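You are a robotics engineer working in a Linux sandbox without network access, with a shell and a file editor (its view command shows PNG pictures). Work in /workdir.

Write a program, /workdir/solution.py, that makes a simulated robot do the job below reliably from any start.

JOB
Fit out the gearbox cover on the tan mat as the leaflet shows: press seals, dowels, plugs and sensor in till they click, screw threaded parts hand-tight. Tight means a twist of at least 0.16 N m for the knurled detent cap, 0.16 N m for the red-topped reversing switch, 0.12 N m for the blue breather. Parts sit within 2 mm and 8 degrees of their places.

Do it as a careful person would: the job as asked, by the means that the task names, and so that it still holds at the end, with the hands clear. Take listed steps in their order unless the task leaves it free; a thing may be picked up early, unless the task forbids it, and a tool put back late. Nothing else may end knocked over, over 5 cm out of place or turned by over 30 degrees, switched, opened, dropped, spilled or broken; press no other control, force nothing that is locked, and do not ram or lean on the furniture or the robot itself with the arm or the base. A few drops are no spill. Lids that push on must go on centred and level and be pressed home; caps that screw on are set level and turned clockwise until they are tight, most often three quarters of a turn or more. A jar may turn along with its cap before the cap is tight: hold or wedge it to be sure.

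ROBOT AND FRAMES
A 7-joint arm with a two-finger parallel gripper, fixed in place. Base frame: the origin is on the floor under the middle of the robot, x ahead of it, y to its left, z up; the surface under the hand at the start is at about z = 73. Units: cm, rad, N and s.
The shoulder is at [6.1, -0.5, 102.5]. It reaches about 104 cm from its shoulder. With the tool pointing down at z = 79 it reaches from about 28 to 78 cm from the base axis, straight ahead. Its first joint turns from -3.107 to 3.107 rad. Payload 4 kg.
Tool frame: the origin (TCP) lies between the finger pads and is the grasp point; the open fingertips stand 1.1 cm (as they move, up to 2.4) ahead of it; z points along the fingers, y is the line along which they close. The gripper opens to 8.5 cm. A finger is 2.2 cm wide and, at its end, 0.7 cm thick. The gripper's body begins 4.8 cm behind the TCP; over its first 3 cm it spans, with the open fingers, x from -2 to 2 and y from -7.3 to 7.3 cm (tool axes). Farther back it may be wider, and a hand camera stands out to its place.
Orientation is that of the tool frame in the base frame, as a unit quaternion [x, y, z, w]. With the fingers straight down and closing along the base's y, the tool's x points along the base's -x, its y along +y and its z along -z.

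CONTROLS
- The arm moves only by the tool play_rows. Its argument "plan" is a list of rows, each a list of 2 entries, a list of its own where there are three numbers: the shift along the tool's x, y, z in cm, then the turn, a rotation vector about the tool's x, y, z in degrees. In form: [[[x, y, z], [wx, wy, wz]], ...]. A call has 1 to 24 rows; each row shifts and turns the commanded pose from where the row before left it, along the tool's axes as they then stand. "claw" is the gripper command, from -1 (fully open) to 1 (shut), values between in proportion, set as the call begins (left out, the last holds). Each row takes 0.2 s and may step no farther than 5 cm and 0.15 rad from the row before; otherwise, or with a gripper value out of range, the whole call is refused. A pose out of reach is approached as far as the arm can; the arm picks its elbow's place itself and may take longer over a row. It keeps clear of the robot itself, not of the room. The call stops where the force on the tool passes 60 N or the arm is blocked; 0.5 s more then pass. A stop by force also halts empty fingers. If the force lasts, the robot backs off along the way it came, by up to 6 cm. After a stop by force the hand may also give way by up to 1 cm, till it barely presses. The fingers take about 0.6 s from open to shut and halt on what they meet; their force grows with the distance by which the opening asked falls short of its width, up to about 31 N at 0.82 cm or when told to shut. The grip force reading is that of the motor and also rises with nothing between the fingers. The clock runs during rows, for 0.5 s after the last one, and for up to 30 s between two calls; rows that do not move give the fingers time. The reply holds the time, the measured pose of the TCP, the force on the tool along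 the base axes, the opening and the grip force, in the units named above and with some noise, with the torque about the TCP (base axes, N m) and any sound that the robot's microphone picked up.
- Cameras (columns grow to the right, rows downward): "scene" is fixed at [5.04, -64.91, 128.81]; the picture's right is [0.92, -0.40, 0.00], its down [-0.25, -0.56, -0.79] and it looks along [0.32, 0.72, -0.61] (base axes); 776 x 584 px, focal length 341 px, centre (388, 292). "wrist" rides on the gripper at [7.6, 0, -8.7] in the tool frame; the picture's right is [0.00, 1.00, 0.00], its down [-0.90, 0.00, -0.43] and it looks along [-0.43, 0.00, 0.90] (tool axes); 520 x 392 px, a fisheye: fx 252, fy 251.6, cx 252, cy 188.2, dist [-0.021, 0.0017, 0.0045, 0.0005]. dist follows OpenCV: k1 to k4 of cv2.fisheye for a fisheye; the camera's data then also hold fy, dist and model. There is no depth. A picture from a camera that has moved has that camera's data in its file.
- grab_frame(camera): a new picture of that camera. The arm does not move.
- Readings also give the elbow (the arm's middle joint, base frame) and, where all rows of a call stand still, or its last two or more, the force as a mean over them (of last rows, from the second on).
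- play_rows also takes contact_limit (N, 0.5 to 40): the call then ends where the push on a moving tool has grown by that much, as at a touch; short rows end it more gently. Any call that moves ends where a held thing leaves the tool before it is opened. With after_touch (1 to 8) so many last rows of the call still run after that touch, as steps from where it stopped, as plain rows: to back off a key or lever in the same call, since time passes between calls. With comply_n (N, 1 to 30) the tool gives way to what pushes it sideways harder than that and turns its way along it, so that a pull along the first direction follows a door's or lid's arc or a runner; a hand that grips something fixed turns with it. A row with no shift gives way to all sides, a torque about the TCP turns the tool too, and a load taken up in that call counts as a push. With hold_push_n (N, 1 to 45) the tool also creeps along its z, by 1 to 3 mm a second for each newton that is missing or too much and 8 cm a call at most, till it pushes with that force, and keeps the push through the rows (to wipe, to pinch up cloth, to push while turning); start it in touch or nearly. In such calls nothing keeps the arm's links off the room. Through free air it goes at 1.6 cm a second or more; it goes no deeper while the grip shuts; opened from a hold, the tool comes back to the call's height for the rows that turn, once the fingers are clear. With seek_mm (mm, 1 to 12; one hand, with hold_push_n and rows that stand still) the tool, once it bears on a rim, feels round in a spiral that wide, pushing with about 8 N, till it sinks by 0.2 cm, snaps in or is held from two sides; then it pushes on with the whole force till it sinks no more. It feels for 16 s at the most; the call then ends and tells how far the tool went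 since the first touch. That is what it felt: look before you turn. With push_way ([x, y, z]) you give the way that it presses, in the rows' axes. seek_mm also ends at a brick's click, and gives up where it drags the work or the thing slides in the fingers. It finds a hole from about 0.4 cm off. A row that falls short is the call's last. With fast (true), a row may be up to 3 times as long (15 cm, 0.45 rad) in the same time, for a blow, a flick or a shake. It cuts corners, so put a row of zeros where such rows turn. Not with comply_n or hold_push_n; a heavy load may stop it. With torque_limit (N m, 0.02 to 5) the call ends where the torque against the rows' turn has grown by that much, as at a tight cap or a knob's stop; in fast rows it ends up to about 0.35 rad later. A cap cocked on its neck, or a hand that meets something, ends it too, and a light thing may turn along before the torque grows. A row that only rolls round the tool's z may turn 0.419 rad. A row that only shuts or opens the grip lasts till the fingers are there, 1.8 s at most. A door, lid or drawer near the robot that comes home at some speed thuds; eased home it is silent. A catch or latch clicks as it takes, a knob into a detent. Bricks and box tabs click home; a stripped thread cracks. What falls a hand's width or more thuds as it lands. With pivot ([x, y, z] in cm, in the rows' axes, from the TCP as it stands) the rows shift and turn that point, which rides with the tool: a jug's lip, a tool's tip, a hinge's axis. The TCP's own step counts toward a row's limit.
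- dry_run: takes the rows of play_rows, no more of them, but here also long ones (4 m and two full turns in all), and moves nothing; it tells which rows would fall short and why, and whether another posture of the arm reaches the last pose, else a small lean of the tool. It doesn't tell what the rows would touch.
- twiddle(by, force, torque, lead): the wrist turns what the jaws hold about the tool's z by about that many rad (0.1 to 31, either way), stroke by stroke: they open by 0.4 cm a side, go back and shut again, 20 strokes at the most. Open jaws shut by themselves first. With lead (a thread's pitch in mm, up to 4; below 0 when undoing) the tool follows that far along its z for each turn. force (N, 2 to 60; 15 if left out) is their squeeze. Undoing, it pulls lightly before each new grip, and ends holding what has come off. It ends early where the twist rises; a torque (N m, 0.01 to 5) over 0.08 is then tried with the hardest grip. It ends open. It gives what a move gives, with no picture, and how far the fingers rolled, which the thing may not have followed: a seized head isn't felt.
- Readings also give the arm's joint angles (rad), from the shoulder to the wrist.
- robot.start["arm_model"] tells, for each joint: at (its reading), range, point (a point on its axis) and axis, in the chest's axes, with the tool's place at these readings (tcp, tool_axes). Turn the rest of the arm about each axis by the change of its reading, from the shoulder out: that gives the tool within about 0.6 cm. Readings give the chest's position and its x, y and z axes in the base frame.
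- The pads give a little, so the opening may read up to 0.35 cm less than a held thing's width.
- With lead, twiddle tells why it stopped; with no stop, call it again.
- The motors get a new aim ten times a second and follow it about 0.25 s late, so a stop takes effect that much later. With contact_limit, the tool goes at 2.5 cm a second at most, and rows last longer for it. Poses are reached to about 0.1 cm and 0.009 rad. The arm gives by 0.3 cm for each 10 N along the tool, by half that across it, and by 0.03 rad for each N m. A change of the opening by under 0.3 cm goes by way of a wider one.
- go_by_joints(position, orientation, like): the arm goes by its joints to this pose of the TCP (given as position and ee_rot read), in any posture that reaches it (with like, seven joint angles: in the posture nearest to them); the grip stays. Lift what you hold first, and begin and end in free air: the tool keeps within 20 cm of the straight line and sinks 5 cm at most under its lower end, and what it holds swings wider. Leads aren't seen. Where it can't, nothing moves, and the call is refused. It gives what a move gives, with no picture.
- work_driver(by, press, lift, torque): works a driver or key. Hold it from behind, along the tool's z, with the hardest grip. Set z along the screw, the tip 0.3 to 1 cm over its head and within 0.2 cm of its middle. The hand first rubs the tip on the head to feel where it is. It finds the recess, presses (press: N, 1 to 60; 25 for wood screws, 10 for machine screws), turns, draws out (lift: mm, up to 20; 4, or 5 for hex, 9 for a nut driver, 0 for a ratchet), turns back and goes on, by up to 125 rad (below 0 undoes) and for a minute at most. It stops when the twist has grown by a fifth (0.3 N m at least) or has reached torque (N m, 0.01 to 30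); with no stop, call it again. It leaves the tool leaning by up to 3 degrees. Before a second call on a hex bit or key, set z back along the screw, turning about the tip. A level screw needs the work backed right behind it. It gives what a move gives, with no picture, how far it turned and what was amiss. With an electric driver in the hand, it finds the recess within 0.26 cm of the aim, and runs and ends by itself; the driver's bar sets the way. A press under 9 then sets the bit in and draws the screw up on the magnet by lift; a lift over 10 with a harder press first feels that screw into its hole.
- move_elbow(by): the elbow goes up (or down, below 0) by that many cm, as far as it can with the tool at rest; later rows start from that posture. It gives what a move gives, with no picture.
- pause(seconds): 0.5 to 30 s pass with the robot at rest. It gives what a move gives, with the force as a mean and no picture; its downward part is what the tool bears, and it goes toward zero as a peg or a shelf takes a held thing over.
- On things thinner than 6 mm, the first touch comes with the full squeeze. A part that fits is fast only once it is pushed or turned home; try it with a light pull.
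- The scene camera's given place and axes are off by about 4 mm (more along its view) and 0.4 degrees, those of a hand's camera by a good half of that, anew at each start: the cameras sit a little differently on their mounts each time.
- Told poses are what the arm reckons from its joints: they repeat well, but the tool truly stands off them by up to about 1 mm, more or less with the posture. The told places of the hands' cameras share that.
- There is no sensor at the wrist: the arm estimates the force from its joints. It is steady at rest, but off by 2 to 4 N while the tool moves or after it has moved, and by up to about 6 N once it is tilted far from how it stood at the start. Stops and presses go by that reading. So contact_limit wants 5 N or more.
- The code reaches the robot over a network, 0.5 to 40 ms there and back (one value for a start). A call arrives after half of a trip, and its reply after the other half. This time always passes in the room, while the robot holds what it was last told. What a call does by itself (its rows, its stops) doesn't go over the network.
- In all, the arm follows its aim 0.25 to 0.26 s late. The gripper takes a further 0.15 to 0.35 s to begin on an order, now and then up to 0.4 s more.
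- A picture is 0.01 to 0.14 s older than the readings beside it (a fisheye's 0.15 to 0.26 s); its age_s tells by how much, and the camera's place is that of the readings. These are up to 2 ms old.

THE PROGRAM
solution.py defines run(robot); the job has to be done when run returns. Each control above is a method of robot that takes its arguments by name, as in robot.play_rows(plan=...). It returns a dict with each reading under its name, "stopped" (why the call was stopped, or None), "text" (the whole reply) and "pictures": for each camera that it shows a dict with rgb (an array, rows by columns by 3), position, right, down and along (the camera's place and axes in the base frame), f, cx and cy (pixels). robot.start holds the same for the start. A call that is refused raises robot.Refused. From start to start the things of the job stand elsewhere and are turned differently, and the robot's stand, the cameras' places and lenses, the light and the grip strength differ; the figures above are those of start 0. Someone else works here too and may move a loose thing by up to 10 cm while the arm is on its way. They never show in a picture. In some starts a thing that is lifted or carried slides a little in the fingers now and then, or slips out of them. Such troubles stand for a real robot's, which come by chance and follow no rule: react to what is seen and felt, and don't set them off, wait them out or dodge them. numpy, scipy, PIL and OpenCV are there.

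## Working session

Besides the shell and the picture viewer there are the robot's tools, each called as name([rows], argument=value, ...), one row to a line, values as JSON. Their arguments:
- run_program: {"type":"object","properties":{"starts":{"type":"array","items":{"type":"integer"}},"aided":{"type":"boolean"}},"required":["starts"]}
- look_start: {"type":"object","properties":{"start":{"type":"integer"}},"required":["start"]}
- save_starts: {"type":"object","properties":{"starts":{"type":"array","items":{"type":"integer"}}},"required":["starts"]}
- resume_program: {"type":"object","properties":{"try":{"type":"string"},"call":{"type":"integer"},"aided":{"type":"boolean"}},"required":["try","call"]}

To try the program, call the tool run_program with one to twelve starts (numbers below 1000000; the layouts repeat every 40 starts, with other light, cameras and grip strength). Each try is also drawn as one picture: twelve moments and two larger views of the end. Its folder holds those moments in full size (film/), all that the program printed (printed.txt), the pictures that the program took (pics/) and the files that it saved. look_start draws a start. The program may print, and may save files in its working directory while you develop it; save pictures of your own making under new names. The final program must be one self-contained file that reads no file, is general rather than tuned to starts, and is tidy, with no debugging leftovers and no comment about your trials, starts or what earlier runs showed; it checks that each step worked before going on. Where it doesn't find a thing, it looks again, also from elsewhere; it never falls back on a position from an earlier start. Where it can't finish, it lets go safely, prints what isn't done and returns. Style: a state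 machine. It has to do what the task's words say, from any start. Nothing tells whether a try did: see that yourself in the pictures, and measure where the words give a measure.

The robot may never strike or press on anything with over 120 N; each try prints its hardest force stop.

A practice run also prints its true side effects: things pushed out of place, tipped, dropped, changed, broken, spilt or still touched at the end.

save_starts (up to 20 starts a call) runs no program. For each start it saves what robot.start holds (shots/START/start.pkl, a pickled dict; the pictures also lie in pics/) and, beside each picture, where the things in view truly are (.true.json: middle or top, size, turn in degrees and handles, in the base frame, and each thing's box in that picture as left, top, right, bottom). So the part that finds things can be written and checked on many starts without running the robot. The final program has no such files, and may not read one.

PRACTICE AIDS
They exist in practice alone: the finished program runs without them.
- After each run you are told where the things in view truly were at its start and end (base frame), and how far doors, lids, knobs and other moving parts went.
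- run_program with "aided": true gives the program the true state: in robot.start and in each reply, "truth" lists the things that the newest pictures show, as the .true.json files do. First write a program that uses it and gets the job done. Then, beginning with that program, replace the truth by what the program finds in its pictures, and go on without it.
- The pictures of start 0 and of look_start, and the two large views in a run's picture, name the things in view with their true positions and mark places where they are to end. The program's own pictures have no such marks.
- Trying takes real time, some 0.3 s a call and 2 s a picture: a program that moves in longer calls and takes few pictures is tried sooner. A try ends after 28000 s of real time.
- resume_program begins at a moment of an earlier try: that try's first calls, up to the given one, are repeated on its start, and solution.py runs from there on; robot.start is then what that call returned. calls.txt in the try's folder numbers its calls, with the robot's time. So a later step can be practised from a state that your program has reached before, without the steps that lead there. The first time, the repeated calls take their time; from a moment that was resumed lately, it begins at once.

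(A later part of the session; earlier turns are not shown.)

```bash
cd /workdir && ls && wc -l src/*.py && cat src/10_base.py src/20_world.py
```

```text
build.sh
dev
log.txt
pics
runs
shots
solution.py
src
start0
summ.py
  391 src/10_base.py
  273 src/20_world.py
  242 src/30_vision.py
  162 src/35_search.py
  249 src/40_plan.py
  422 src/50_job.py
 1739 total
"""Fit out the gearbox cover in the order of its leaflet.

Units are cm, rad and N. The cover's frame has its origin midway between the dowel
bores, x towards the leaflet and y to the left; heights are those of the base frame.
"""
from collections import namedtuple

import cv2
import numpy as np
from scipy.optimize import least_squares
from scipy.spatial.transform import Rotation

TABLE = 73.0
UP = np.array([0.0, 0.0, 1.0])

Bore = namedtuple("Bore", "x y rim radius boss")
BORES = {
    "large": Bore(0.2, 8.8, 76.94, 2.41, 3.0),
    "small": Bore(3.4, 1.6, 76.94, 1.81, 2.4),
    "detent": Bore(5.0, -4.6, 78.54, 0.79, 1.5),
    "vent": Bore(1.2, -9.8, 78.23, 0.65, 1.2),
    "switch": Bore(-5.2, -11.2, 77.62, 0.85, 1.6),
    "sensor": Bore(-1.8, -3.6, 78.02, 0.85, 1.4),
    "dowel 1": Bore(-5.8, 12.7, 77.33, 0.73, 1.3),
    "dowel 2": Bore(5.8, -12.7, 77.33, 0.73, 1.3),
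    "port 1": Bore(6.4, 6.2, 77.23, 1.07, 1.6),
    "port 2": Bore(-6.0, 7.0, 77.23, 1.07, 1.6),
    "port 3": Bore(-5.2, 1.8, 77.23, 1.07, 1.6),
}


# ---------------------------------------------------------------- geometry

def wrap(angle):
    return (angle + np.pi) % (2 * np.pi) - np.pi


def turn_z(angle):
    c, s = np.cos(angle), np.sin(angle)
    return np.array([[c, -s, 0.0], [s, c, 0.0], [0.0, 0.0, 1.0]])


def flat(angle):
    return np.array([np.cos(angle), np.sin(angle), 0.0])


def at_height(point, z):
    return np.array([point[0], point[1], z], float)


def ring(count):
    angles = np.linspace(0, 2 * np.pi, count, endpoint=False)
    return np.stack([np.cos(angles), np.sin(angles), 0 * angles], 1)


def box_points(xs, ys, zs, step):
    """A grid of points that fills a box."""
    axes = [np.linspace(a, b, int(abs(b - a) / step) + 2) for a, b in (xs, ys, zs)]
    return np.stack(np.meshgrid(*axes), -1).reshape(-1, 3)


def level_grid(reach, step):
    values = np.arange(-reach, reach + step / 2, step)
    return np.stack(np.meshgrid(values, values, [0.0]), -1).reshape(-1, 3)


class Frame:
    """A level frame: a place on the floor plan and a turn about the vertical."""

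    def __init__(self, x, y, angle):
        self.origin, self.angle, self.axes = np.array([x, y, 0.0]), angle, turn_z(angle)

    def to_base(self, points):
        return np.asarray(points, float) @ self.axes.T + self.origin

    def to_local(self, points):
        return (np.asarray(points, float) - self.origin) @ self.axes


# ---------------------------------------------------------------- the arm

SHOULDER = np.array([6.1, -0.5, 102.5])
WRIST_TO_TCP = 30.95
ARM_SPAN = (24.0, 72.0)
MAX_SWIVEL = 2.6
FULL_OPENING = 8.5

# Heading is the direction in which the hand camera stands off the tool's axis;
# tilt swings the fingers towards that side, about the line along which they close.
Pose = namedtuple("Pose", "point heading tilt")


def tool_axes(heading, tilt):
    lean = Rotation.from_euler("y", tilt).as_matrix()
    return turn_z(heading) @ np.diag([1.0, -1.0, -1.0]) @ lean


def bearing_of(point):
    return np.arctan2(point[1] - SHOULDER[1], point[0] - SHOULDER[0])


def wrist_of(pose):
    return pose.point - WRIST_TO_TCP * tool_axes(pose.heading, pose.tilt)[:, 2]


def reachable(pose):
    wrist = wrist_of(pose)
    return (ARM_SPAN[0] < np.linalg.norm(wrist - SHOULDER) < ARM_SPAN[1]
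            and abs(pose.heading - bearing_of(wrist)) < MAX_SWIVEL)


def within_reach(pose):
    """The pose, shifted level by as much as the arm's length asks."""
    x, y, z = wrist_of(pose) - SHOULDER
    limits = np.sqrt(np.maximum(np.square(np.add(ARM_SPAN, [0, 0.7])) - z * z, 1))
    out = np.hypot(x, y)
    return shifted(pose, np.array([x, y, 0]) * (np.clip(out, *limits) / out - 1))


def fingertip(opening):
    """How far the fingertips stand ahead of the TCP."""
    return np.sqrt(32.5 - (opening / 2 - 0.63) ** 2) - 3.3


def between(a, b, share):
    return Pose(*(u + (v - u) * share for u, v in zip(a, b)))


def shifted(pose, shift):
    return pose._replace(point=pose.point + shift)


class Arm:
    """Moves the tool through poses and keeps the newest readings."""

    STILL = [[0.0, 0.0, 0.0], [0.0, 0.0, 0.0]]

    def __init__(self, robot):
        self.robot = robot
        self.sounds = []
        self.read(robot.start)

    def read(self, reply):
        self.reply = reply
        self.point = np.array(reply["position"], float)
        self.axes = Rotation.from_quat(reply["ee_rot"]).as_matrix()
        self.opening, self.squeeze = reply["grip_width"], reply["grip_force"]
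        self.joints = reply["joint angles"]
        self.stopped = reply["stopped"]
        self.sounds += [line for line in reply["text"].split("\n") if line.startswith("heard")]
        heading = np.arctan2(self.axes[0, 1], -self.axes[1, 1])
        expected = bearing_of(self.point) + self.joints[6]
        heading = expected + wrap(heading - expected)
        tilt = np.arctan2(self.axes[:, 2] @ flat(heading), -self.axes[2, 2])
        self.pose = Pose(self.point, heading, tilt)

    def heard(self, *words):
        return any(word in sound for sound in self.sounds for word in words)

    def play(self, rows, opening=None, **options):
        if opening is not None:
            options["claw"] = float(np.clip(1 - 2 * opening / FULL_OPENING, -1, 1))
        for first in range(0, len(rows), 24):
            self.read(self.robot.play_rows(plan=rows[first:first + 24], **options))
            if self.stopped:
                return False
        return True

    def wait(self, rows=1, **options):
        return self.play([self.STILL] * rows, **options)

    def go(self, *poses, step=4.5, rest=0, **options):
        """Along straight lines through the poses; False if the call was stopped."""
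        poses = (self.pose,) + poses
        lengths = [max(np.linalg.norm(b.point - a.point) / step,
                       np.hypot(b.heading - a.heading, b.tilt - a.tilt) / 0.125) + 1e-6
                   for a, b in zip(poses, poses[1:])]
        way = np.r_[0, np.cumsum(lengths)]
        table = np.array([np.r_[pose.point, pose.heading, pose.tilt] for pose in poses])
        rows, point, axes = [], self.point, self.axes
        for at in np.linspace(0, way[-1], int(way[-1]) + 2)[1:]:
            via = np.array([np.interp(at, way, column) for column in table.T])
            spin = Rotation.from_matrix(axes.T @ tool_axes(*via[3:])).as_rotvec()
            spin *= min(1.0, 0.148 / (np.linalg.norm(spin) + 1e-9))
            rows.append([(axes.T @ (via[:3] - point)).tolist(), np.degrees(spin).tolist()])
            point, axes = via[:3], axes @ Rotation.from_rotvec(spin).as_matrix()
        return self.play(rows + [self.STILL] * rest, **options)

    def settle(self, pose, within=0.05):
        """Works off what friction leaves of a move."""
        for _ in range(3):
            if np.linalg.norm((self.point - pose.point)[:2]) < within:
                break
            self.go(pose)

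    def unfold(self, point):
        """To a point in free air, with the elbow up and the wrist joint in mid-range."""
        heading = bearing_of(point)
        try:
            self.read(self.robot.go_by_joints(
                position=[float(v) for v in point],
                orientation=Rotation.from_matrix(tool_axes(heading, 0)).as_quat().tolist(),
                like=[float(heading), 0.3, 0.0, 1.5, 0.0, 1.3, 0.0]))
        except self.robot.Refused:
            self.go(Pose(point, heading, 0.0))


# ---------------------------------------------------------------- the hand camera

def finger_boxes(opening):
    """The gripper's moving parts as (x, y, z) ranges in the tool frame."""
    half, tip = opening / 2, fingertip(opening)
    for side in (-1, 1):
        for wide, inner, outer, low, high in ((1.1, 0.0, 0.7, 0.0, 3.8),
                                              (1.1, 0.7, 1.35, 0.65, 2.0),
                                              (1.2, 0.7, 1.9, 2.0, 3.2),
                                              (1.35, 0.7, 2.5, 3.2, 4.4),
                                              (1.95, 0.1, 1.4, 3.85, 5.3)):
            yield (-wide, wide), (side * (half + inner), side * (half + outer)), (tip - high, tip - low)


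class View:
    """One picture of the hand camera. The mount is its shift and turn from the told place."""

    def __init__(self, picture, arm, mount):
        self.picture = picture
        self.rgb = np.asarray(picture["rgb"], np.float32)
        self.grey = np.log(cv2.GaussianBlur(self.rgb.mean(2), (0, 0), 0.6) + 12)
        self.pose, self.tool, self.opening = arm.pose, (arm.point, arm.axes), arm.opening
        self.remount(mount)
        self.free = self.unblocked()

    def remount(self, mount):
        told = np.stack([self.picture[key] for key in ("right", "down", "along")], 1)
        self.eye = self.picture["position"] + told @ mount[:3]
        self.axes = told @ Rotation.from_rotvec(mount[3:]).as_matrix()

    def lens(self, angle):
        k, square = self.picture["dist"], angle * angle
        return 1 + square * (k[0] + square * (k[1] + square * (k[2] + square * k[3])))

    def project(self, points):
        p, pic = (points - self.eye) @ self.axes, self.picture
        off = np.hypot(p[..., 0], p[..., 1]) + 1e-9
        angle = np.minimum(np.arctan2(off, p[..., 2]), 1.5)
        scale = angle * self.lens(angle) / off
        return np.stack([pic["cx"] + pic["f"] * scale * p[..., 0],
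                         pic["cy"] + pic["fy"] * scale * p[..., 1]], -1)

    def rays(self, pixels):
        pic = self.picture
        x, y = (pixels[..., 0] - pic["cx"]) / pic["f"], (pixels[..., 1] - pic["cy"]) / pic["fy"]
        angle = bent = np.hypot(x, y) + 1e-9
        for _ in range(3):
            angle = bent / self.lens(angle)
        scale = np.sin(angle) / bent
        return np.stack([x * scale, y * scale, np.cos(angle)], -1) @ self.axes.T

    def on_level(self, pixels, z):
        rays = self.rays(pixels)
        return self.eye + rays * ((z - self.eye[2]) / np.minimum(rays[..., 2], -1e-3))[..., None]

    def unblocked(self):
        """The pixels that show neither the gripper nor the lens's dark rim."""
        rows, columns = self.grey.shape
        free = np.zeros((rows, columns), np.uint8)
        cv2.circle(free, (int(self.picture["cx"]), int(self.picture["cy"])), 258, 1, -1)
        free[[0, -1]] = free[:, [0, -1]] = 0
        point, axes = self.tool
        knuckle = fingertip(self.opening) - 4.3
        links = [((-2.0, 2.0), (y, y + 2.5), (-9.0, knuckle)) for y in (-7.5, -5.0, 2.5, 5.0)]
        links.append(((-2.0, 2.0), (-2.5, 2.5), (-9.0, -4.6)))
        for box in links + list(finger_boxes(self.opening)):
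            pixels = self.project(point + box_points(*box, 2.0) @ axes.T)
            cv2.fillConvexPoly(free, cv2.convexHull(pixels.round().astype(np.int32)), 0)
        return cv2.erode(free, np.ones((5, 5), np.uint8)).astype(np.float32)

    def sees(self, pixels):
        return sample(self.free, pixels) > 0.99


def sample(image, pixels, method=cv2.INTER_LINEAR):
    """Interpolated values of an image at an array of pixel places."""
    shape, count = pixels.shape[:-1], pixels[..., 0].size
    grid = np.zeros((count // 1024 + 1, 1024, 2), np.float32)
    grid.reshape(-1, 2)[:count] = pixels.reshape(-1, 2)
    values = cv2.remap(image, grid, None, method)
    return values.reshape(-1, *image.shape[2:])[:count].reshape(shape + image.shape[2:])


# ---------------------------------------------------------------- finding the cover

def bore_centre(cover, name):
    bore = BORES[name]
    return cover.to_base([bore.x, bore.y, bore.rim])


def search_cover(view):
    """Matches the pattern of dark bores; gives the best frame and its score."""
    cell, half = 0.25, 220
    corner = view.on_level(np.array([view.picture["cx"], view.picture["cy"] - 30]), 77.4)[:2] - half * cell
    x, y = np.meshgrid(*(corner[:, None] + cell * np.arange(2 * half)))
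    maps = {}
    for name, bore in BORES.items():
        pixels = view.project(np.stack([x, y, 0 * x + bore.rim], -1))
        grey, seen = sample(view.grey, pixels), view.sees(pixels)
        sides = []
        for way in ring(8):
            grid = np.zeros((41, 41), np.float32)
            for radius, sign in ((bore.radius + 0.25, 1), (bore.radius - 0.4, -1)):
                column, row = (20 + way[:2] * radius / cell).round().astype(int)
                grid[row, column] += sign
            sides.append(cv2.filter2D(grey, -1, grid))
        contrast = np.sort(sides, 0)[:3].mean(0)
        maps[name] = np.clip(contrast / (0.15 if bore.radius > 1.5 else 0.35), 0, 1) * seen
    maps = {name: cv2.dilate(m.astype(np.float32), np.ones((3, 3))) + 0.2 * m.astype(np.float32)
            for name, m in maps.items()}
    best = (-1.0, None)
    for angle in np.radians(np.arange(-180, 180, 1.5)):
        total = np.zeros((2 * half - 120,) * 2, np.float32)
        for name, bore in BORES.items():
            column, row = (60 + turn_z(angle)[:2, :2] @ [bore.x, bore.y] / cell).round().astype(int)
            total += maps[name][row:row + len(total), column:column + len(total)]
        _, score, _, place = cv2.minMaxLoc(total)
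        if score > best[0]:
            best = (score, Frame(*(corner + (np.array(place) + 60) * cell), angle))
    return best[1], best[0] / (1.2 * len(BORES))


def rim_shift(view, cover):
    """The level shift of the cover at which its rims stand out best in one picture."""
    shifts, total = level_grid(1.8, 0.15), 0
    for name, bore in BORES.items():
        outer, inner = (view.project(bore_centre(cover, name) + shifts[:, None] + radius * ring(16))
                        for radius in (bore.radius + 0.15, bore.radius - 0.15))
        contrast = np.tanh((sample(view.grey, outer) - sample(view.grey, inner)) / 0.4)
        total = total + (contrast * view.sees(outer) * view.sees(inner)).sum(1)
    return shifts[total.argmax()]


def rim_pixels(view, centre, radius, reach):
    """Where a bore's dark inside meets its bright rim, within reach of the expected circle."""
    ways, radii = ring(32), radius + np.linspace(-reach, reach, 25)
    pixels = view.project(centre + ways[:, None] * radii[:, None])
    slope = np.gradient(np.exp(sample(view.grey, pixels)), axis=1)
    peak = slope.max(1, keepdims=True)
    weight = np.clip(slope - 0.6 * peak, 0, None) + 1e-9
    good = (view.sees(pixels).all(1) & (peak[:, 0] > 0.35 * np.median(peak))
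            & (peak[:, 0] > 0) & (abs(slope.argmax(1) - 12) < 12))
    found = (weight * radii).sum(1) / weight.sum(1)
    return view.project(centre + ways * found[:, None])[good]


def rim_misfit(view, pixels, centre, radius):
    """Distances in pixels of rim points from a circle; blur may widen all of them alike."""
    off = np.linalg.norm(view.on_level(pixels, centre[2]) - centre, axis=1) - radius
< truncated lines 376-400 >
... for view in views]
        rims = [(view, name, rim_pixels(view, bore_centre(frame, name) + shift, bore.radius, reach))
                for view, shift in zip(views, shifts) for name, bore in BORES.items()]
        rims = [rim for rim in rims if len(rim[2]) >= 26]
        if len(rims) < 5:
            return cover, mount, np.inf
        values = least_squares(misfit, values, loss="soft_l1", f_scale=0.3,
                               x_scale=np.r_[0.1, 0.1, 0.01, spread], max_nfev=15).x
    frame = apply(values)
    facing = [view for view in views if np.linalg.norm((view.eye - frame.origin)[:2]) < 12]
    return frame, values[3:], max((np.linalg.norm(rim_shift(view, frame)) for view in facing), default=0.0)


# ---------------------------------------------------------------- the parts

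# A part is a stack of convex prisms on its own z axis, with its foot at the origin.
# The marks are discs on a prism's upper and lower face, as (radius, look).
Prism = namedtuple("Prism", "outline low high wall face above below", defaults=[(), ()])
CIRCLE = ring(20)[:, :2]


class Kind:
    """A kind of part.

    Width is what the jaws close on, hold the fingertips' height above the foot, flats the
    angle between the ways in which the jaws can close, rests the slopes of its axis when it lies.
    """

    def __init__(self, name, stack, width=0.0, hold=0.0, flats=0.0, rests=(0.0,)):
        self.name, self.stack, self.length = name, stack, stack[-1].high
        self.width, self.hold, self.flats, self.rests = width, hold, flats, rests
        self.reversible = len(stack) == 1 and stack[0].above == stack[0].below
        self.looks = {look for prism in stack for look in (prism.wall, prism.face, *dict(prism.above).values())}


def drum(radius, *rest):
    return Prism(radius * CIRCLE, *rest)


def block(xs, ys, low, high, wall, face):
    corners = [(xs[0], ys[0]), (xs[1], ys[0]), (xs[1], ys[1]), (xs[0], ys[1])]
    return Prism(np.array(corners), low, high, wall, face)


def bearing(name, radius, height, hole):
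    marks = (radius - 0.28, "cage"), (hole + 0.28, "steel"), (hole, "hole")
    return Kind(name, [drum(radius, 0, height, "mirror", "steel", marks, marks)], 2 * radius, 0.75)


def seal(name, radius, height, hole, look):
    above, below = [(hole, "hole")], [(radius - 0.4, look), (hole, "hole")]
    return Kind(name, [drum(radius, 0, height, look, look, above, below)], 2 * radius, 0.4)


EAR = np.vstack([1.2 * ring(20)[:11] @ turn_z(np.pi / 2).T,
                 0.7 * ring(12)[:7] @ turn_z(-np.pi / 2).T + [2.1, 0, 0]])[:, :2]
LARGE_BEARING = bearing("large ball bearing", 2.35, 1.5, 1.2)
SMALL_BEARING = bearing("small ball bearing", 1.75, 1.4, 0.8)
LARGE_SEAL = seal("large oil seal", 2.85, 1.2, 1.15, "brown")
SMALL_SEAL = seal("small oil seal", 2.25, 1.1, 0.85, "black")
PLUNGER = Kind("detent plunger",
               [drum(0.73, 0, 1.1, "mirror", "steel"), drum(0.41, 1.1, 3.8, "stem", "steel")],
               0.82, 2.55, rests=(-0.12,))
SPRING = Kind("green detent spring", [drum(0.7, 0, 2.6, "green", "green")], 1.42, 1.55)
CAP = Kind("knurled detent cap", [drum(1.53, 0, 2.7, "knurl", "brass", [], [(0.8, "hole")])], 3.08, 1.2)
BREATHER = Kind("blue breather",
                [drum(0.55, 0, 1.1, "stem", "steel"), drum(0.85, 1.1, 1.95, "stem", "steel"),
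                 drum(1.25, 1.95, 3.15, "blue", "blue"), drum(0.8, 3.15, 3.4, "blue", "blue")],
                2.48, 2.0, rests=(0.0, 0.35))
SWITCH = Kind("red-topped reversing switch",
              [drum(0.8, 0, 0.9, "stem", "steel"),
               Prism(1.56 * ring(6)[:, :2], 0.9, 2.2, "mirror", "steel"),
               drum(0.9, 2.2, 3.3, "red", "red")],
              2.68, 1.15, flats=np.pi / 3)
SENSOR = Kind("black speed sensor",
              [drum(0.8, 0, 1.7, "black", "black"), Prism(EAR, 1.7, 2.1, "black", "black"),
               block((-0.75, 0.75), (-0.9, 0.9), 2.1, 3.6, "black", "black"),
               block((-0.5, 0.5), (-0.7, 0.7), 3.6, 4.4, "grey", "grey")],
              1.65, 2.4, flats=np.pi / 2, rests=(-0.2, 0.23))
DOWEL = Kind("hollow dowel", [drum(0.7, 0, 2.2, "black", "black")], 1.4, 1.3)
PLUG = Kind("yellow port plug",
            [drum(1.0, 0, 0.85, "yellow", "yellow"), drum(1.5, 0.85, 1.7, "yellow", "yellow", [(1.22, "cup")])],
            2.96, 0.92, rests=(0.0, 0.53))


class Part:
    """A part where it was seen: the middle of its foot, and its axes as columns."""

    def __init__(self, kind, foot, axes=np.eye(3), score=0.0, shown=0.0):
        self.kind, self.foot, self.axes = kind, np.array(foot, float), axes
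        self.score, self.shown = score, shown
        self.middle = self.foot + axes[:, 2] * kind.length / 2
        self.corners = np.vstack([self.place(p.outline, z) for p in kind.stack for z in (p.low, p.high)])
        self.floor = self.corners[:, 2].min()
        self.on_mat = abs(self.floor - TABLE) < 1e-3
        self.standing = self.on_mat and axes[2, 2] > 0.999
        (x, y), radius = cv2.minEnclosingCircle(self.corners[:, :2].astype(np.float32))
        self.post = x, y, radius, self.corners[:, 2].max()

    def place(self, outline, z):
        return self.foot + np.c_[outline, np.full(len(outline), z)] @ self.axes.T

    def moved(self, shift, score=0.0, shown=0.0):
        return Part(self.kind, self.foot + shift, self.axes, score, shown)

    def turned(self, angle, pivot):
        return Part(self.kind, pivot + turn_z(angle) @ (self.foot - pivot), turn_z(angle) @ self.axes)


# ---------------------------------------------------------------- the station

# Fixed things in the cover's frame, as x range, y range and top.
PLATE = ((-9.2, 9.2), (-15.2, 15.2), 73.7)
CASTING = ((-8.0, 8.0), (-14.2, 14.2), 76.2)
RACK = ((-8.0, 9.5), (-22.4, -18.8), 74.5)
SURROUNDINGS = (((-40.0, 40.0), (-120.0, -39.0), 84.0), ((33.0, 60.0), (-120.0, 120.0), 200.0),
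                ((-22.0, 32.0), (41.0, 120.0), 76.5), ((8.0, 32.0), (48.0, 120.0), 100.0))
MAT = ((-21.5, 31.5), (-36.0, 35.9))
BENCH = ((-22.4, 32.4), (-36.9, 38.1))
LEAFLET_HALF, LEAFLET_DEPTH, LEAFLET_TOP, LEAFLET_LEAN = 21.0, 19.3, 99.5, np.radians(30)


def inside(points, xs, ys, margin=0.0):
    return ((points[..., 0] > xs[0] + margin) & (points[..., 0] < xs[1] - margin)
            & (points[..., 1] > ys[0] + margin) & (points[..., 1] < ys[1] - margin))


class Solid:
    """A box that stands on the table, its front leaning back by an angle."""

    def __init__(self, frame, xs, ys, top, lean=0.0):
        normals = np.array([[-np.cos(lean), 0, np.sin(lean)], [1, 0, 0], [0, -1, 0], [0, 1, 0], [0, 0, 1]])
        corners = np.array([[xs[0], ys[0], TABLE], [xs[1], ys[1], top]])[[0, 1, 0, 1, 1]]
        self.normals = normals @ frame.axes.T
        self.offsets = (self.normals * frame.to_base(corners)).sum(1)

    def gap(self, points, stretch=1.0):
        """Signed distance, in which height above the top counts by the stretch."""
        off = points @ self.normals.T - self.offsets
        off[..., -1] *= stretch
        return np.linalg.norm(np.maximum(off, 0), axis=-1) + np.minimum(off.max(-1), 0)

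    def hides(self, eye, points, margin=0.0):
        """Whether it stands between the eye and the points."""
        enter, leave = 0.0, 1.0
        for normal, offset in zip(self.normals, self.offsets + margin):
            along = (points - eye) @ normal + 1e-9
            share = (offset - eye @ normal) / along
            enter = np.maximum(enter, np.where(along < 0, share, 0))
            leave = np.minimum(leave, np.where(along > 0, share, 1))
        return enter < leave


def post_gap(points, x, y, radius, top, stretch):
    """Signed distance from an upright cylinder."""
    side, above = np.hypot(points[..., 0] - x, points[..., 1] - y) - radius, (points[..., 2] - top) * stretch
    return np.hypot(np.maximum(side, 0), np.maximum(above, 0)) + np.minimum(np.maximum(side, above), 0)


def hand_points(opening):
    """The hand as balls in the tool frame: their middles and radii."""
    fingers = np.vstack([box_points(*box, 1.1) for box in finger_boxes(opening)])
    swing = 0.58 - np.arcsin((opening / 2 - 0.57) / 5.75)
    joints = np.array([[opening / 2 + 2.55, fingertip(opening) - 5.1],
                       [3.06 + 3.17 * np.cos(swing), -8.35 + 3.17 * np.sin(swing)], [3.06, -8.35]])
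    links = np.vstack([np.linspace(joints[0], joints[1], 6), np.linspace(joints[1], joints[2], 4)])
    balls = [(x, side * y, z, 0.7) for x in (-0.75, 0.75) for side in (-1, 1) for y, z in links]
    balls += [(x, y, z, 1.3) for x in (-0.8, 0.8) for y in (-2.4, -0.8, 0.8, 2.4) for z in (-5.9, -7.5)]
    balls += [(0, 0, z, 4.6) for z in (-12, -15, -19, -24, -29, -33)]
    balls += [(x, y, -9.6, 2.2) for x in (4.5, 7.8) for y in (-0.8, 0.8)]
    balls += [(5.6, y, -17.5, 2.4) for y in (-3, 0, 3)]
    balls = np.vstack([np.c_[fingers, np.zeros(len(fingers))], balls])
    return balls[:, :3], balls[:, 3]


def in_base(poses, points):
    """Points of the tool frame at each of the poses."""
    return np.array([pose.point + points @ tool_axes(pose.heading, pose.tilt).T for pose in poses])


def densely(poses):
    """The path through the poses in short steps that the arm can reach."""
    path = []
    for a, b in zip(poses, poses[1:]):
        turn = np.hypot(b.heading - a.heading, b.tilt - a.tilt)
        count = int(np.ceil(max(np.linalg.norm(b.point - a.point) / 2.0, turn / 0.06) - 1e-6))
        path += [within_reach(between(a, b, (i + 1) / count)) for i in range(count)]
    return path


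class Station:
    """What is known of the room: the cover, the leaflet, and loose and fitted parts."""

    def __init__(self, cover):
        self.cover = cover
        self.fixtures = [Solid(cover, *box) for box in (PLATE, CASTING, RACK)]
        self.surroundings = [Solid(cover, *box) for box in SURROUNDINGS]
        self.bosses = [Part(Kind(name, [drum(bore.boss, 0, bore.rim - CASTING[2], "steel", "steel")]),
                            at_height(bore_centre(cover, name), CASTING[2])) for name, bore in BORES.items()]
        self.loose = []
        self.fitted = []
        self.place_leaflet(10.5, 0.0, 0.0, LEAFLET_HALF + 11)

    def place_leaflet(self, x, y, angle, half=LEAFLET_HALF):
        self.leaflet_place = x, y, angle, half
        frame = Frame(*self.cover.to_base([x, y, 0])[:2], self.cover.angle + angle)
        self.leaflet = Solid(frame, (0, LEAFLET_DEPTH), (-half, half), LEAFLET_TOP, LEAFLET_LEAN)

    def can_hold(self, part):
        """Whether a part could be where it seems to be."""
        return (inside(self.cover.to_local(part.middle), *BENCH) and self.leaflet.gap(part.middle) > 0
                and self.fixtures[1].gap(part.middle) > 0
                and all(np.linalg.norm(other.middle - part.middle) > 1.3 for other in self.loose + self.fitted))

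    def at_bore(self, name):
        """A bore's boss and the parts that are in it."""
        centre = bore_centre(self.cover, name)
        return [part for part in self.bosses + self.fitted if np.linalg.norm((part.foot - centre)[:2]) < 0.5]

    def gap(self, points, skip=(), stretch=1.0):
        """Distance of points from all that stands on the table."""
        gaps = [solid.gap(points, stretch) for solid in self.fixtures + self.surroundings + [self.leaflet]]
        posts = [part.post for part in self.bosses + self.loose + self.fitted if part not in skip]
        low = points[..., 2].min()
        return np.min(gaps + [post_gap(points, *post, stretch) for post in posts if post[3] > low - 4], 0)

    def room(self, poses, opening, skip=(), stretch=4.0):
        """For each pose, the hand's distance from the nearest thing.

        Heights are known better than places, so that under the fingers counts by the stretch.
        """
        middles, radii = hand_points(opening)
        points, sharp = in_base(poses, middles), radii == 0
        gaps = self.gap(points, skip, np.where(sharp, stretch, 1))
        return (np.minimum(gaps, (points[..., 2] - TABLE) * np.where(sharp, 6, 1)) - radii).min(1)

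    def viewpoint(self, target, distance, swivel=0.0):
        """A free pose from which the camera looks down at a point as steeply as it can."""
        eye, sight = np.array([7.6, 0, -8.7]), np.array([-0.21, 0, 0.978])
        options = []
        for farther in (0, 5, 10, 16):
            for off in np.radians(np.arange(-90, 91, 15)):
                for tilt in np.radians(np.arange(0, 49, 6)):
                    heading = bearing_of(target) + swivel + off
                    point = target - tool_axes(heading, tilt) @ (eye + (distance + farther) * sight)
                    pose = Pose(point, heading, tilt)
                    if reachable(pose):
                        options.append((abs(tilt - 0.2) + 0.3 * abs(off) + 0.05 * farther, pose))
        options.sort(key=lambda option: option[0])
        return next((pose for _, pose in options if self.room([pose], FULL_OPENING)[0] > 2.5), None)

    def route(self, start, goal, opening, load=None):
        """A path to the goal over the things in between, as low as is safe.

        The load is the held part's corners in the tool frame.
        """
        def room(poses):
            gaps = self.room(poses, opening, stretch=1.0)
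            return gaps if load is None else np.minimum(gaps, self.gap(in_base(poses, load)).min(1))

        ends = room([start, goal]) - 0.1
        front = [self.cover.to_base([min(x, -2.0), y, 0])
                 for x, y, _ in (self.cover.to_local(pose.point) for pose in (start, goal))]
        detours = [[], front[:1], front[1:], front]
        lowest = min(start.point[2], goal.point[2])
        if np.linalg.norm((goal.point - start.point)[:2]) > 8:
            hanging = hand_points(opening)[0] if load is None else load
            drop = max(pose.point[2] - in_base([pose], hanging)[..., 2].min() for pose in (start, goal))
            lowest = max(lowest, TABLE + (5 if load is None else 3) + drop)
        best = (-np.inf, [])
        for lift, detour in ((lift, d) for lift in np.arange(0, 30, 1.5) for d in detours[:1 + 3 * (lift > 7)]):
            height = lowest + lift
            stops = [start.point] + detour + [goal.point]
            way = np.r_[0, np.cumsum([np.linalg.norm((b - a)[:2]) + 1e-3 for a, b in zip(stops, stops[1:])])]
            poses = [between(start, goal, share) for share in way / way[-1]]
            poses = [pose._replace(point=at_height(stop, max(height, pose.point[2]))) for pose, stop in zip(poses, stops)]
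            path = densely([start] + poses + [goal]) or [goal]
            need = [end + 0.25 * np.linalg.norm([via.point - pose.point for via in path], axis=1)
                    for end, pose in zip(ends, (start, goal))]
            spare = (room(path) - np.minimum(np.minimum(*need), 1.0)).min()
            if spare >= 0:
                return path
            best = max(best, (spare, path), key=lambda option: option[0])
        return best[1]
```

```bash
cd /workdir && cat src/50_job.py
```

```text
# ---------------------------------------------------------------- the job

COVER_VIEWS = (((-1, -7, 77), 19, -1.5), ((-1, 7, 77), 19, -1.5), ((-2, 0, 77), 25, 0.0),
               ((-1, 7, 77), 19, 1.5), ((-1, -7, 77), 19, 1.5))
MAT_VIEWS = tuple(((x, y, TABLE), 28, 0.0) for x, y in ((16, 30), (-10, 26), (-15, 0), (-10, -26), (14, -29)))
CLOSE_VIEWS = tuple(((x, y, TABLE), 22, swivel) for x, y, swivel in (
    (22, 30, -0.4), (6, 28, 0.5), (-12, 30, 0.5), (-14, 12, -0.8), (-14, -8, 0.8), (-14, -28, -0.5),
    (0, -17, 0.6), (4, -30, -0.5), (22, -29, 0.4), (10, -7, 0.0), (10, 8, 0.0)))
TOUCH = 6
PRESSES = (14, 26, 40)
MAX_TRIES = 12
THREAD_LEAD = 1.5


class Job:
    """A state machine: each state does one thing, checks it and returns the next state."""

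    def __init__(self, robot):
        self.robot, self.arm = robot, Arm(robot)
        self.mount = np.zeros(6)
        self.station, self.bare_views = None, []
        self.todo, self.undone = list(STEPS), []
        self.step = self.part = self.inspected = self.grip = None
        self.held = self.target = self.released = None
        self.tries = self.offers = self.refusals = 0

    def run(self):
        state = self.find_cover
        while state:
            try:
                state = state()
            except self.robot.Refused as refusal:
                state = self.recover(refusal)

    # ------------------------------------------------------------ tools of the states

    def look(self):
        return View(self.robot.grab_frame(camera="wrist")["pictures"]["wrist"], self.arm, self.mount)

    def move(self, *poses, **options):
        """A move through free air, taken up again once if it is stopped with an empty hand."""
        return self.arm.go(*poses, **options) or (not self.held and self.arm.go(poses[-1], **options))

    def travel(self, goal, opening=None, rest=0):
        load = self.held.part.corners if self.held else None
        path = self.station.route(self.arm.pose, goal, max(self.arm.opening, opening or 0), load)
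        self.move(*path, step=2.2 if self.held else 4.5, opening=opening, rest=rest)
        return np.linalg.norm(self.arm.point - goal.point) < 1.5

    def straighten(self, slack):
        """Brings the arm back to its plain posture if its elbow or wrist has wandered farther than the slack."""
        arm = self.arm
        if max(abs(arm.joints[2]), abs(arm.joints[4]), 1.1 - arm.joints[5]) > slack:
            rest = at_height(SHOULDER + 42 * flat(bearing_of(self.station.cover.origin)), 104)
            self.travel(Pose(rest, arm.pose.heading, 0.0))
            arm.unfold(rest)

    def look_from(self, pose):
        self.straighten(0.8)
        self.travel(pose, FULL_OPENING, rest=2)
        return self.look()

    def tour(self, sights):
        """Pictures of points in the cover's frame, each from a distance and with a swivel."""
        station = self.station
        poses = [station.viewpoint(station.cover.to_base(point), *rest) for point, *rest in sights]
        return [self.look_from(pose) for pose in poses if pose]

    def scenes(self, sights):
        return [Scene(view, self.station) for view in self.tour(sights)]

    def scenes_round(self, point):
        x, y, _ = self.station.cover.to_local(point)
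        return self.scenes([((x + off, y, TABLE), 22, swivel) for off, swivel in ((2, -1.0), (-2, 1.0))])

    def missing(self):
        """The kinds that are still needed and whose place is not known."""
        kinds = [step.kind for step in self.todo]
        for part in self.station.loose:
            if part.kind in kinds:
                kinds.remove(part.kind)
        return kinds

    def review(self, scenes):
        """Forgets the parts that have left their places on the mat; True if all are there."""
        loose, gone = self.station.loose, []
        for part in (part for part in loose if part.on_mat):
            for scene in scenes:
                scene.explain([other for other in loose if other is not part])
            near = [scene for scene in scenes if scene.shows_well(part)]
            if near and not still_there(best_shift(near, part, level_grid(0.4, 0.1))):
                gone.append(part)
        self.station.loose = [part for part in loose if part not in gone]
        return not gone

    def take_stock(self, scenes):
        self.review(scenes)
        if self.step and self.step.kind in self.missing():
            self.station.loose += filter(None, [find_fallen(scenes, self.station, self.step.kind)])
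        self.station.loose += find_parts(scenes, self.station, self.missing())

    def holding(self):
        arm, held = self.arm, self.held
        return arm.squeeze > 0.7 if held.kind in SOFT else arm.opening > min(0.5 * held.width, 0.6)

    def close_on(self, kind, width):
        """Shuts the jaws, only lightly on rubber."""
        self.arm.wait(3, opening=width - 1.1 if kind in SOFT else 0.0)

    def foot_height(self):
        return self.held.at(self.arm.pose).foot[2]

    def feel_down(self, pose, depth, force, step=0.2):
        """From a pose straight down till the push has grown by the force; True at a touch."""
        return not self.arm.go(shifted(pose, -depth * UP), step=step, contact_limit=force)

    def let_go(self, play=0.9):
        """Opens a little and draws the hand back."""
        self.arm.wait(3, opening=self.held.width + play if self.held else None)
        self.held = None
        self.move(backed(self.arm.pose, 1.5), within_reach(backed(self.arm.pose, 4)), step=2.0)

    # ------------------------------------------------------------ getting to know the station

    def find_cover(self):
        arm = self.arm
        cover, score = search_cover(View(self.robot.start["pictures"]["wrist"], arm, self.mount))
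        first = bearing_of(cover.origin) if score > 0.5 else 0.4
        arm.go(within_reach(arm.pose._replace(point=at_height(arm.point, 110))), opening=FULL_OPENING)
        arm.unfold(at_height(SHOULDER + 40 * flat(first), 110))
        for bearing in first + np.array([0, -0.5, -1.0, -1.5, 0.5, 1.0]):
            arm.go(Pose(at_height(SHOULDER + 54 * flat(bearing), 106), bearing, 0.25), rest=2)
            view = self.look()
            cover, score = search_cover(view)
            if score > 0.6:
                cover, self.mount, _ = fit_cover([view], cover, self.mount)
                self.station = Station(cover)
                return self.survey
        return self.finish

    def survey(self):
        self.bare_views = self.tour(COVER_VIEWS)
        views = self.bare_views + self.tour(MAT_VIEWS)
        cover, self.mount, error = fit_cover(views, self.station.cover, self.mount)
        if error > 0.5:
            self.tries += 1
            return self.find_cover if self.tries < 3 else self.finish
        self.station = Station(cover)
        leaflet = find_leaflet([Scene(view, self.station) for view in views], cover)
        if leaflet:
            self.station.place_leaflet(*leaflet)
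        self.take_stock([Scene(view, self.station) for view in views])
        if self.missing():
            self.take_stock(self.scenes(CLOSE_VIEWS))
        return self.next_step

    def search(self):
        """Looks for what has gone: round the hand and on the cover, then ever more widely."""
        station = self.station
        scenes = self.scenes_round(self.arm.point)
        compared = [Scene(self.look_from(view.pose), station, view) for view in self.bare_views]
        self.take_stock(scenes + compared)
        for sights in (MAT_VIEWS, CLOSE_VIEWS):
            if self.missing():
                self.take_stock(self.scenes(sights) + compared)
        if not any(part.kind is self.step.kind for part in station.loose):
            return self.give_up("it was not found")
        return self.approach

    def inspect(self):
        """Looks closely at a part that does not stand as it should, from two sides."""
        station, part = self.station, self.part
        scenes = self.scenes_round(part.middle)
        station.loose = [other for other in station.loose if other is not part]
        self.inspected = find_fallen(scenes, station, part.kind)
        if not self.inspected:
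            return self.search
        station.loose.append(self.inspected)
        return self.approach

    # ------------------------------------------------------------ one step of the leaflet

    def next_step(self):
        if not self.todo:
            return self.finish
        self.step, self.tries = self.todo[0], 0
        if any(step.bore == self.step.bore for step, _ in self.undone):
            return self.give_up("the part below it is not in")
        return self.approach

    def approach(self):
        """Chooses a part and a grip, and looks at the part from just before the grip."""
        self.tries += 1
        if self.tries > MAX_TRIES:
            return self.give_up("it took too many tries")
        station = self.station
        parts = [part for part in station.loose if part.kind is self.step.kind]
        if not parts:
            return self.search
        grips = [(best_grip(station, part, self.step), part) for part in parts]
        self.grip, self.part = min(grips, key=lambda option: option[0].cost if option[0] else np.inf)
        part = self.part
        if part.on_mat and not (part.standing and self.grip) and part is not self.inspected:
            return self.inspect
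        self.straighten(0.5)
        if not self.grip:
            return self.drag
        if not self.travel(backed(self.grip.pose, STAND_OFF), self.grip.opening, rest=2):
            self.straighten(0.0)
            return self.approach
        if not part.on_mat:
            return self.pick
        scene = Scene(self.look(), station)
        station.loose.remove(part)
        scene.explain(station.loose)
        self.part = self.inspected = refine([scene], part, 1.0)
        if not still_there(self.part):
            return self.search
        station.loose.append(self.part)
        if not self.review([scene]):
            return self.search
        self.grip = best_grip(station, self.part, self.step)
        if not self.grip or np.linalg.norm(self.part.middle - part.middle) > 0.55:
            return self.approach
        return self.pick

    def drag(self):
        """Draws a part out of a tight spot with the shut fingers on top of it."""
        arm, plan = self.arm, best_drag(self.station, self.part)
        if not plan:
            return self.give_up("the hand has no room to take it")
        pose, shift = plan
        self.travel(within_reach(backed(shifted(pose, 1.5 * UP), 4)), 0.0)
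        arm.go(shifted(pose, 1.5 * UP), shifted(pose, 0.5 * UP), step=0.5, contact_limit=8)
        self.feel_down(pose, 0.6, TOUCH, step=0.1)
        arm.go(shifted(arm.pose, shift - 0.12 * UP), step=0.4, contact_limit=15)
        arm.go(within_reach(shifted(arm.pose, 2 * UP)), step=1.0)
        self.station.loose.remove(self.part)
        return self.search

    def pick(self):
        arm, part, grip = self.arm, self.part, self.grip
        self.travel(backed(grip.pose, 4), grip.opening)
        arm.go(backed(grip.pose, 2.2), step=2.0)
        if arm.go(grip.pose, step=0.5, contact_limit=10):
            arm.settle(grip.pose)
        self.station.loose.remove(part)
        if np.linalg.norm(arm.point - grip.pose.point) > 0.6:
            self.let_go()
            return self.search
        arm.sounds.clear()
        self.close_on(part.kind, grip.width)
        self.held = Held(grip.part, arm.pose, grip.width)
        self.held.centre()
        if not self.holding() or (part.standing and part.kind not in SOFT and abs(arm.opening - grip.width) > 0.35):
            self.let_go(grip.opening - grip.width)
            return self.search
        if part.kind not in SOFT:
            self.held.width = arm.opening
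        arm.go(shifted(arm.pose, 1.0 * UP), within_reach(shifted(arm.pose, 3.0 * UP)), step=1.0)
        if not self.holding():
            return self.lost
        return self.carry if part.standing and placing(self.station, self.held, self.step) else self.set_down

    def set_down(self):
        """Puts the part on a free spot, standing if it can, to take it again with a better grip."""
        pose = resting_place(self.station, self.held, self.part.foot)
        self.travel(within_reach(shifted(pose, 2.5 * UP)))
        if not self.holding():
            return self.lost
        if self.arm.go(shifted(pose, 0.6 * UP), step=0.5, contact_limit=8):
            self.feel_down(pose, 0.0 if self.held.kind in SOFT else 0.15, 5, step=0.1)
        part = self.held.at(pose)
        self.let_go(1.2)
        self.part = resting(part.kind, at_height(part.middle, TABLE), turn_z(azimuth(part.axes[:, 0])))
        self.station.loose.append(self.part)
        return self.approach if self.grip.part.standing else self.inspect

    def lost(self):
        self.held = None
        self.arm.wait(5)
        self.move(within_reach(shifted(self.arm.pose, 3 * UP)))
        return self.search

    def carry(self):
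        """Takes the part to just above its bore."""
        step = self.step
        self.target, self.offers = placing(self.station, self.held, step), 0
        self.travel(within_reach(shifted(self.target, (step.entry - step.set + 2.5) * UP)), rest=1)
        return self.set_in if self.holding() else self.lost

    def set_in(self):
        """Lowers the part into its bore, feeling for the bore if it lands on the rim."""
        arm, step, target = self.arm, self.step, self.target
        above = shifted(target, (step.entry - step.set + 0.35) * UP)
        if arm.go(above, step=0.5, contact_limit=8):
            arm.settle(above)
        if not self.holding():
            return self.lost
        if step.kind in SOFT:
            arm.wait(2, opening=self.held.width - 0.6)
            circling = [shifted(target, 0.18 * flat(k * np.pi / 4) + 0.45 * max(1 - k / 8, 0) * UP) for k in range(17)]
            arm.go(*circling, target, step=0.14)
        else:
            self.feel_down(target, 0.3 if step.finish == "screw" else 0.0, TOUCH, step=0.15)
            if not self.entered():
                arm.wait(2, hold_push_n=9, seek_mm=6, push_way=(-UP @ arm.axes).tolist())
            if not self.entered():
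                return self.take_out
        if step.finish == "screw":
            return self.start_thread
        self.released = arm.pose, self.held
        self.let_go(0.7)
        return self.press

    def entered(self):
        step = self.step
        deep_enough = max(step.set + 0.25, BORES[step.bore].rim - 0.35)
        return self.arm.heard("snap") or self.foot_height() < deep_enough

    def press(self):
        """Presses the part home with the fingertips and checks its height by touch."""
        arm, step = self.arm, self.step
        height = max([step.seat + step.kind.length] + [part.post[3] for part in self.station.at_bore(step.bore)])
        top = at_height(bore_centre(self.station.cover, step.bore), height)
        opening = step.kind.width - 1.6 if step.kind.width > 2 else 0.0
        pose = working_pose(self.station, top, opening, step.bore)
        above = shifted(pose, (step.set - step.seat + 0.8) * UP)
        self.move(within_reach(shifted(above, 1.5 * UP)), opening=opening)
        if arm.go(above, step=0.5, contact_limit=8):
            arm.settle(above, 0.1)
        for force in PRESSES if step.finish == "click" else (TOUCH,):
            self.feel_down(pose, 0.35 + 0.035 * force, force, step=0.12)
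            excess = arm.point[2] - pose.point[2]
            clicked = step.finish != "click" or arm.heard("snap")
            arm.go(shifted(pose, (max(excess, 0) + 0.3) * UP))
            if clicked or not -0.25 < excess < step.entry - step.seat - 0.15:
                break
        self.move(within_reach(backed(above, 3)))
        if clicked and (abs(excess) < 0.25 or step.finish == "click"):
            return self.done
        return self.search if excess < -0.25 else self.retake

    def start_thread(self):
        """Turns the part a little under a light push; a light pull tells whether its thread has caught."""
        arm = self.arm
        arm.play([[[0.0, 0.0, 0.0], [0.0, 0.0, 10.0]]] * 7, hold_push_n=6)
        height = arm.point[2]
        arm.go(shifted(arm.pose, 1.6 * UP), step=0.15, contact_limit=12)
        if arm.point[2] < height + 0.3:
            return self.screw
        self.offers += 1
        return self.set_in if self.offers < 3 else self.take_out

    def screw(self):
        """Turns the part in till the twist is reached."""
        arm = self.arm
        for _ in range(3):
            arm.read(self.robot.twiddle(by=24.0, lead=THREAD_LEAD, torque=self.step.twist))
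            if arm.stopped:
                break
        self.released = arm.pose, self.held
        tight = "torque asked" in (arm.stopped or "")
        self.held = None
        self.let_go()
        return self.press if tight else self.retake

    def retake(self):
        """Grips a part that does not sit right where the hand left it, and unscrews it if need be."""
        arm, (pose, held) = self.arm, self.released
        self.travel(within_reach(backed(pose, 3)), held.width + 1.0)
        arm.go(pose, step=0.4, contact_limit=8)
        for _ in range(2 if self.step.finish == "screw" else 0):
            arm.read(self.robot.twiddle(by=-24.0, lead=-THREAD_LEAD))
            if arm.stopped:
                break
        self.close_on(held.kind, held.width)
        self.held = held
        return self.take_out

    def take_out(self):
        """Lifts a part that did not go in, to take it anew from the mat."""
        rise = self.step.entry + 2.5 - self.foot_height()
        self.arm.go(within_reach(shifted(self.arm.pose, rise * UP)), step=0.4, contact_limit=20)
        if not self.holding():
            return self.lost
        if self.arm.stopped:
            self.let_go()
            return self.give_up("it is stuck in its bore")
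        return self.set_down

    def done(self):
        step, cover = self.todo.pop(0), self.station.cover
        foot = at_height(bore_centre(cover, step.bore), step.seat)
        self.station.fitted.append(Part(step.kind, foot, turn_z(cover.angle + np.pi)))
        return self.next_step

    # ------------------------------------------------------------ ending

    def give_up(self, why):
        self.undone.append((self.todo.pop(0), why))
        return self.next_step

    def recover(self, refusal):
        self.refusals += 1
        if self.refusals > 5 or not self.step:
            print(f"The robot refused a call: {refusal}")
            return self.finish if self.refusals < 8 else None
        return self.set_down if self.held else self.approach

    def finish(self):
        self.arm.go(within_reach(self.arm.pose._replace(point=at_height(self.arm.point, max(self.arm.point[2], 95)))))
        for step, why in self.undone + [(step, "the cover was not found") for step in self.todo]:
            print(f"Not done: {step.kind.name} ({step.bore}): {why}.")
        if not self.undone and not self.todo:
            print("All parts are fitted.")


def run(robot):
    Job(robot).run()
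```

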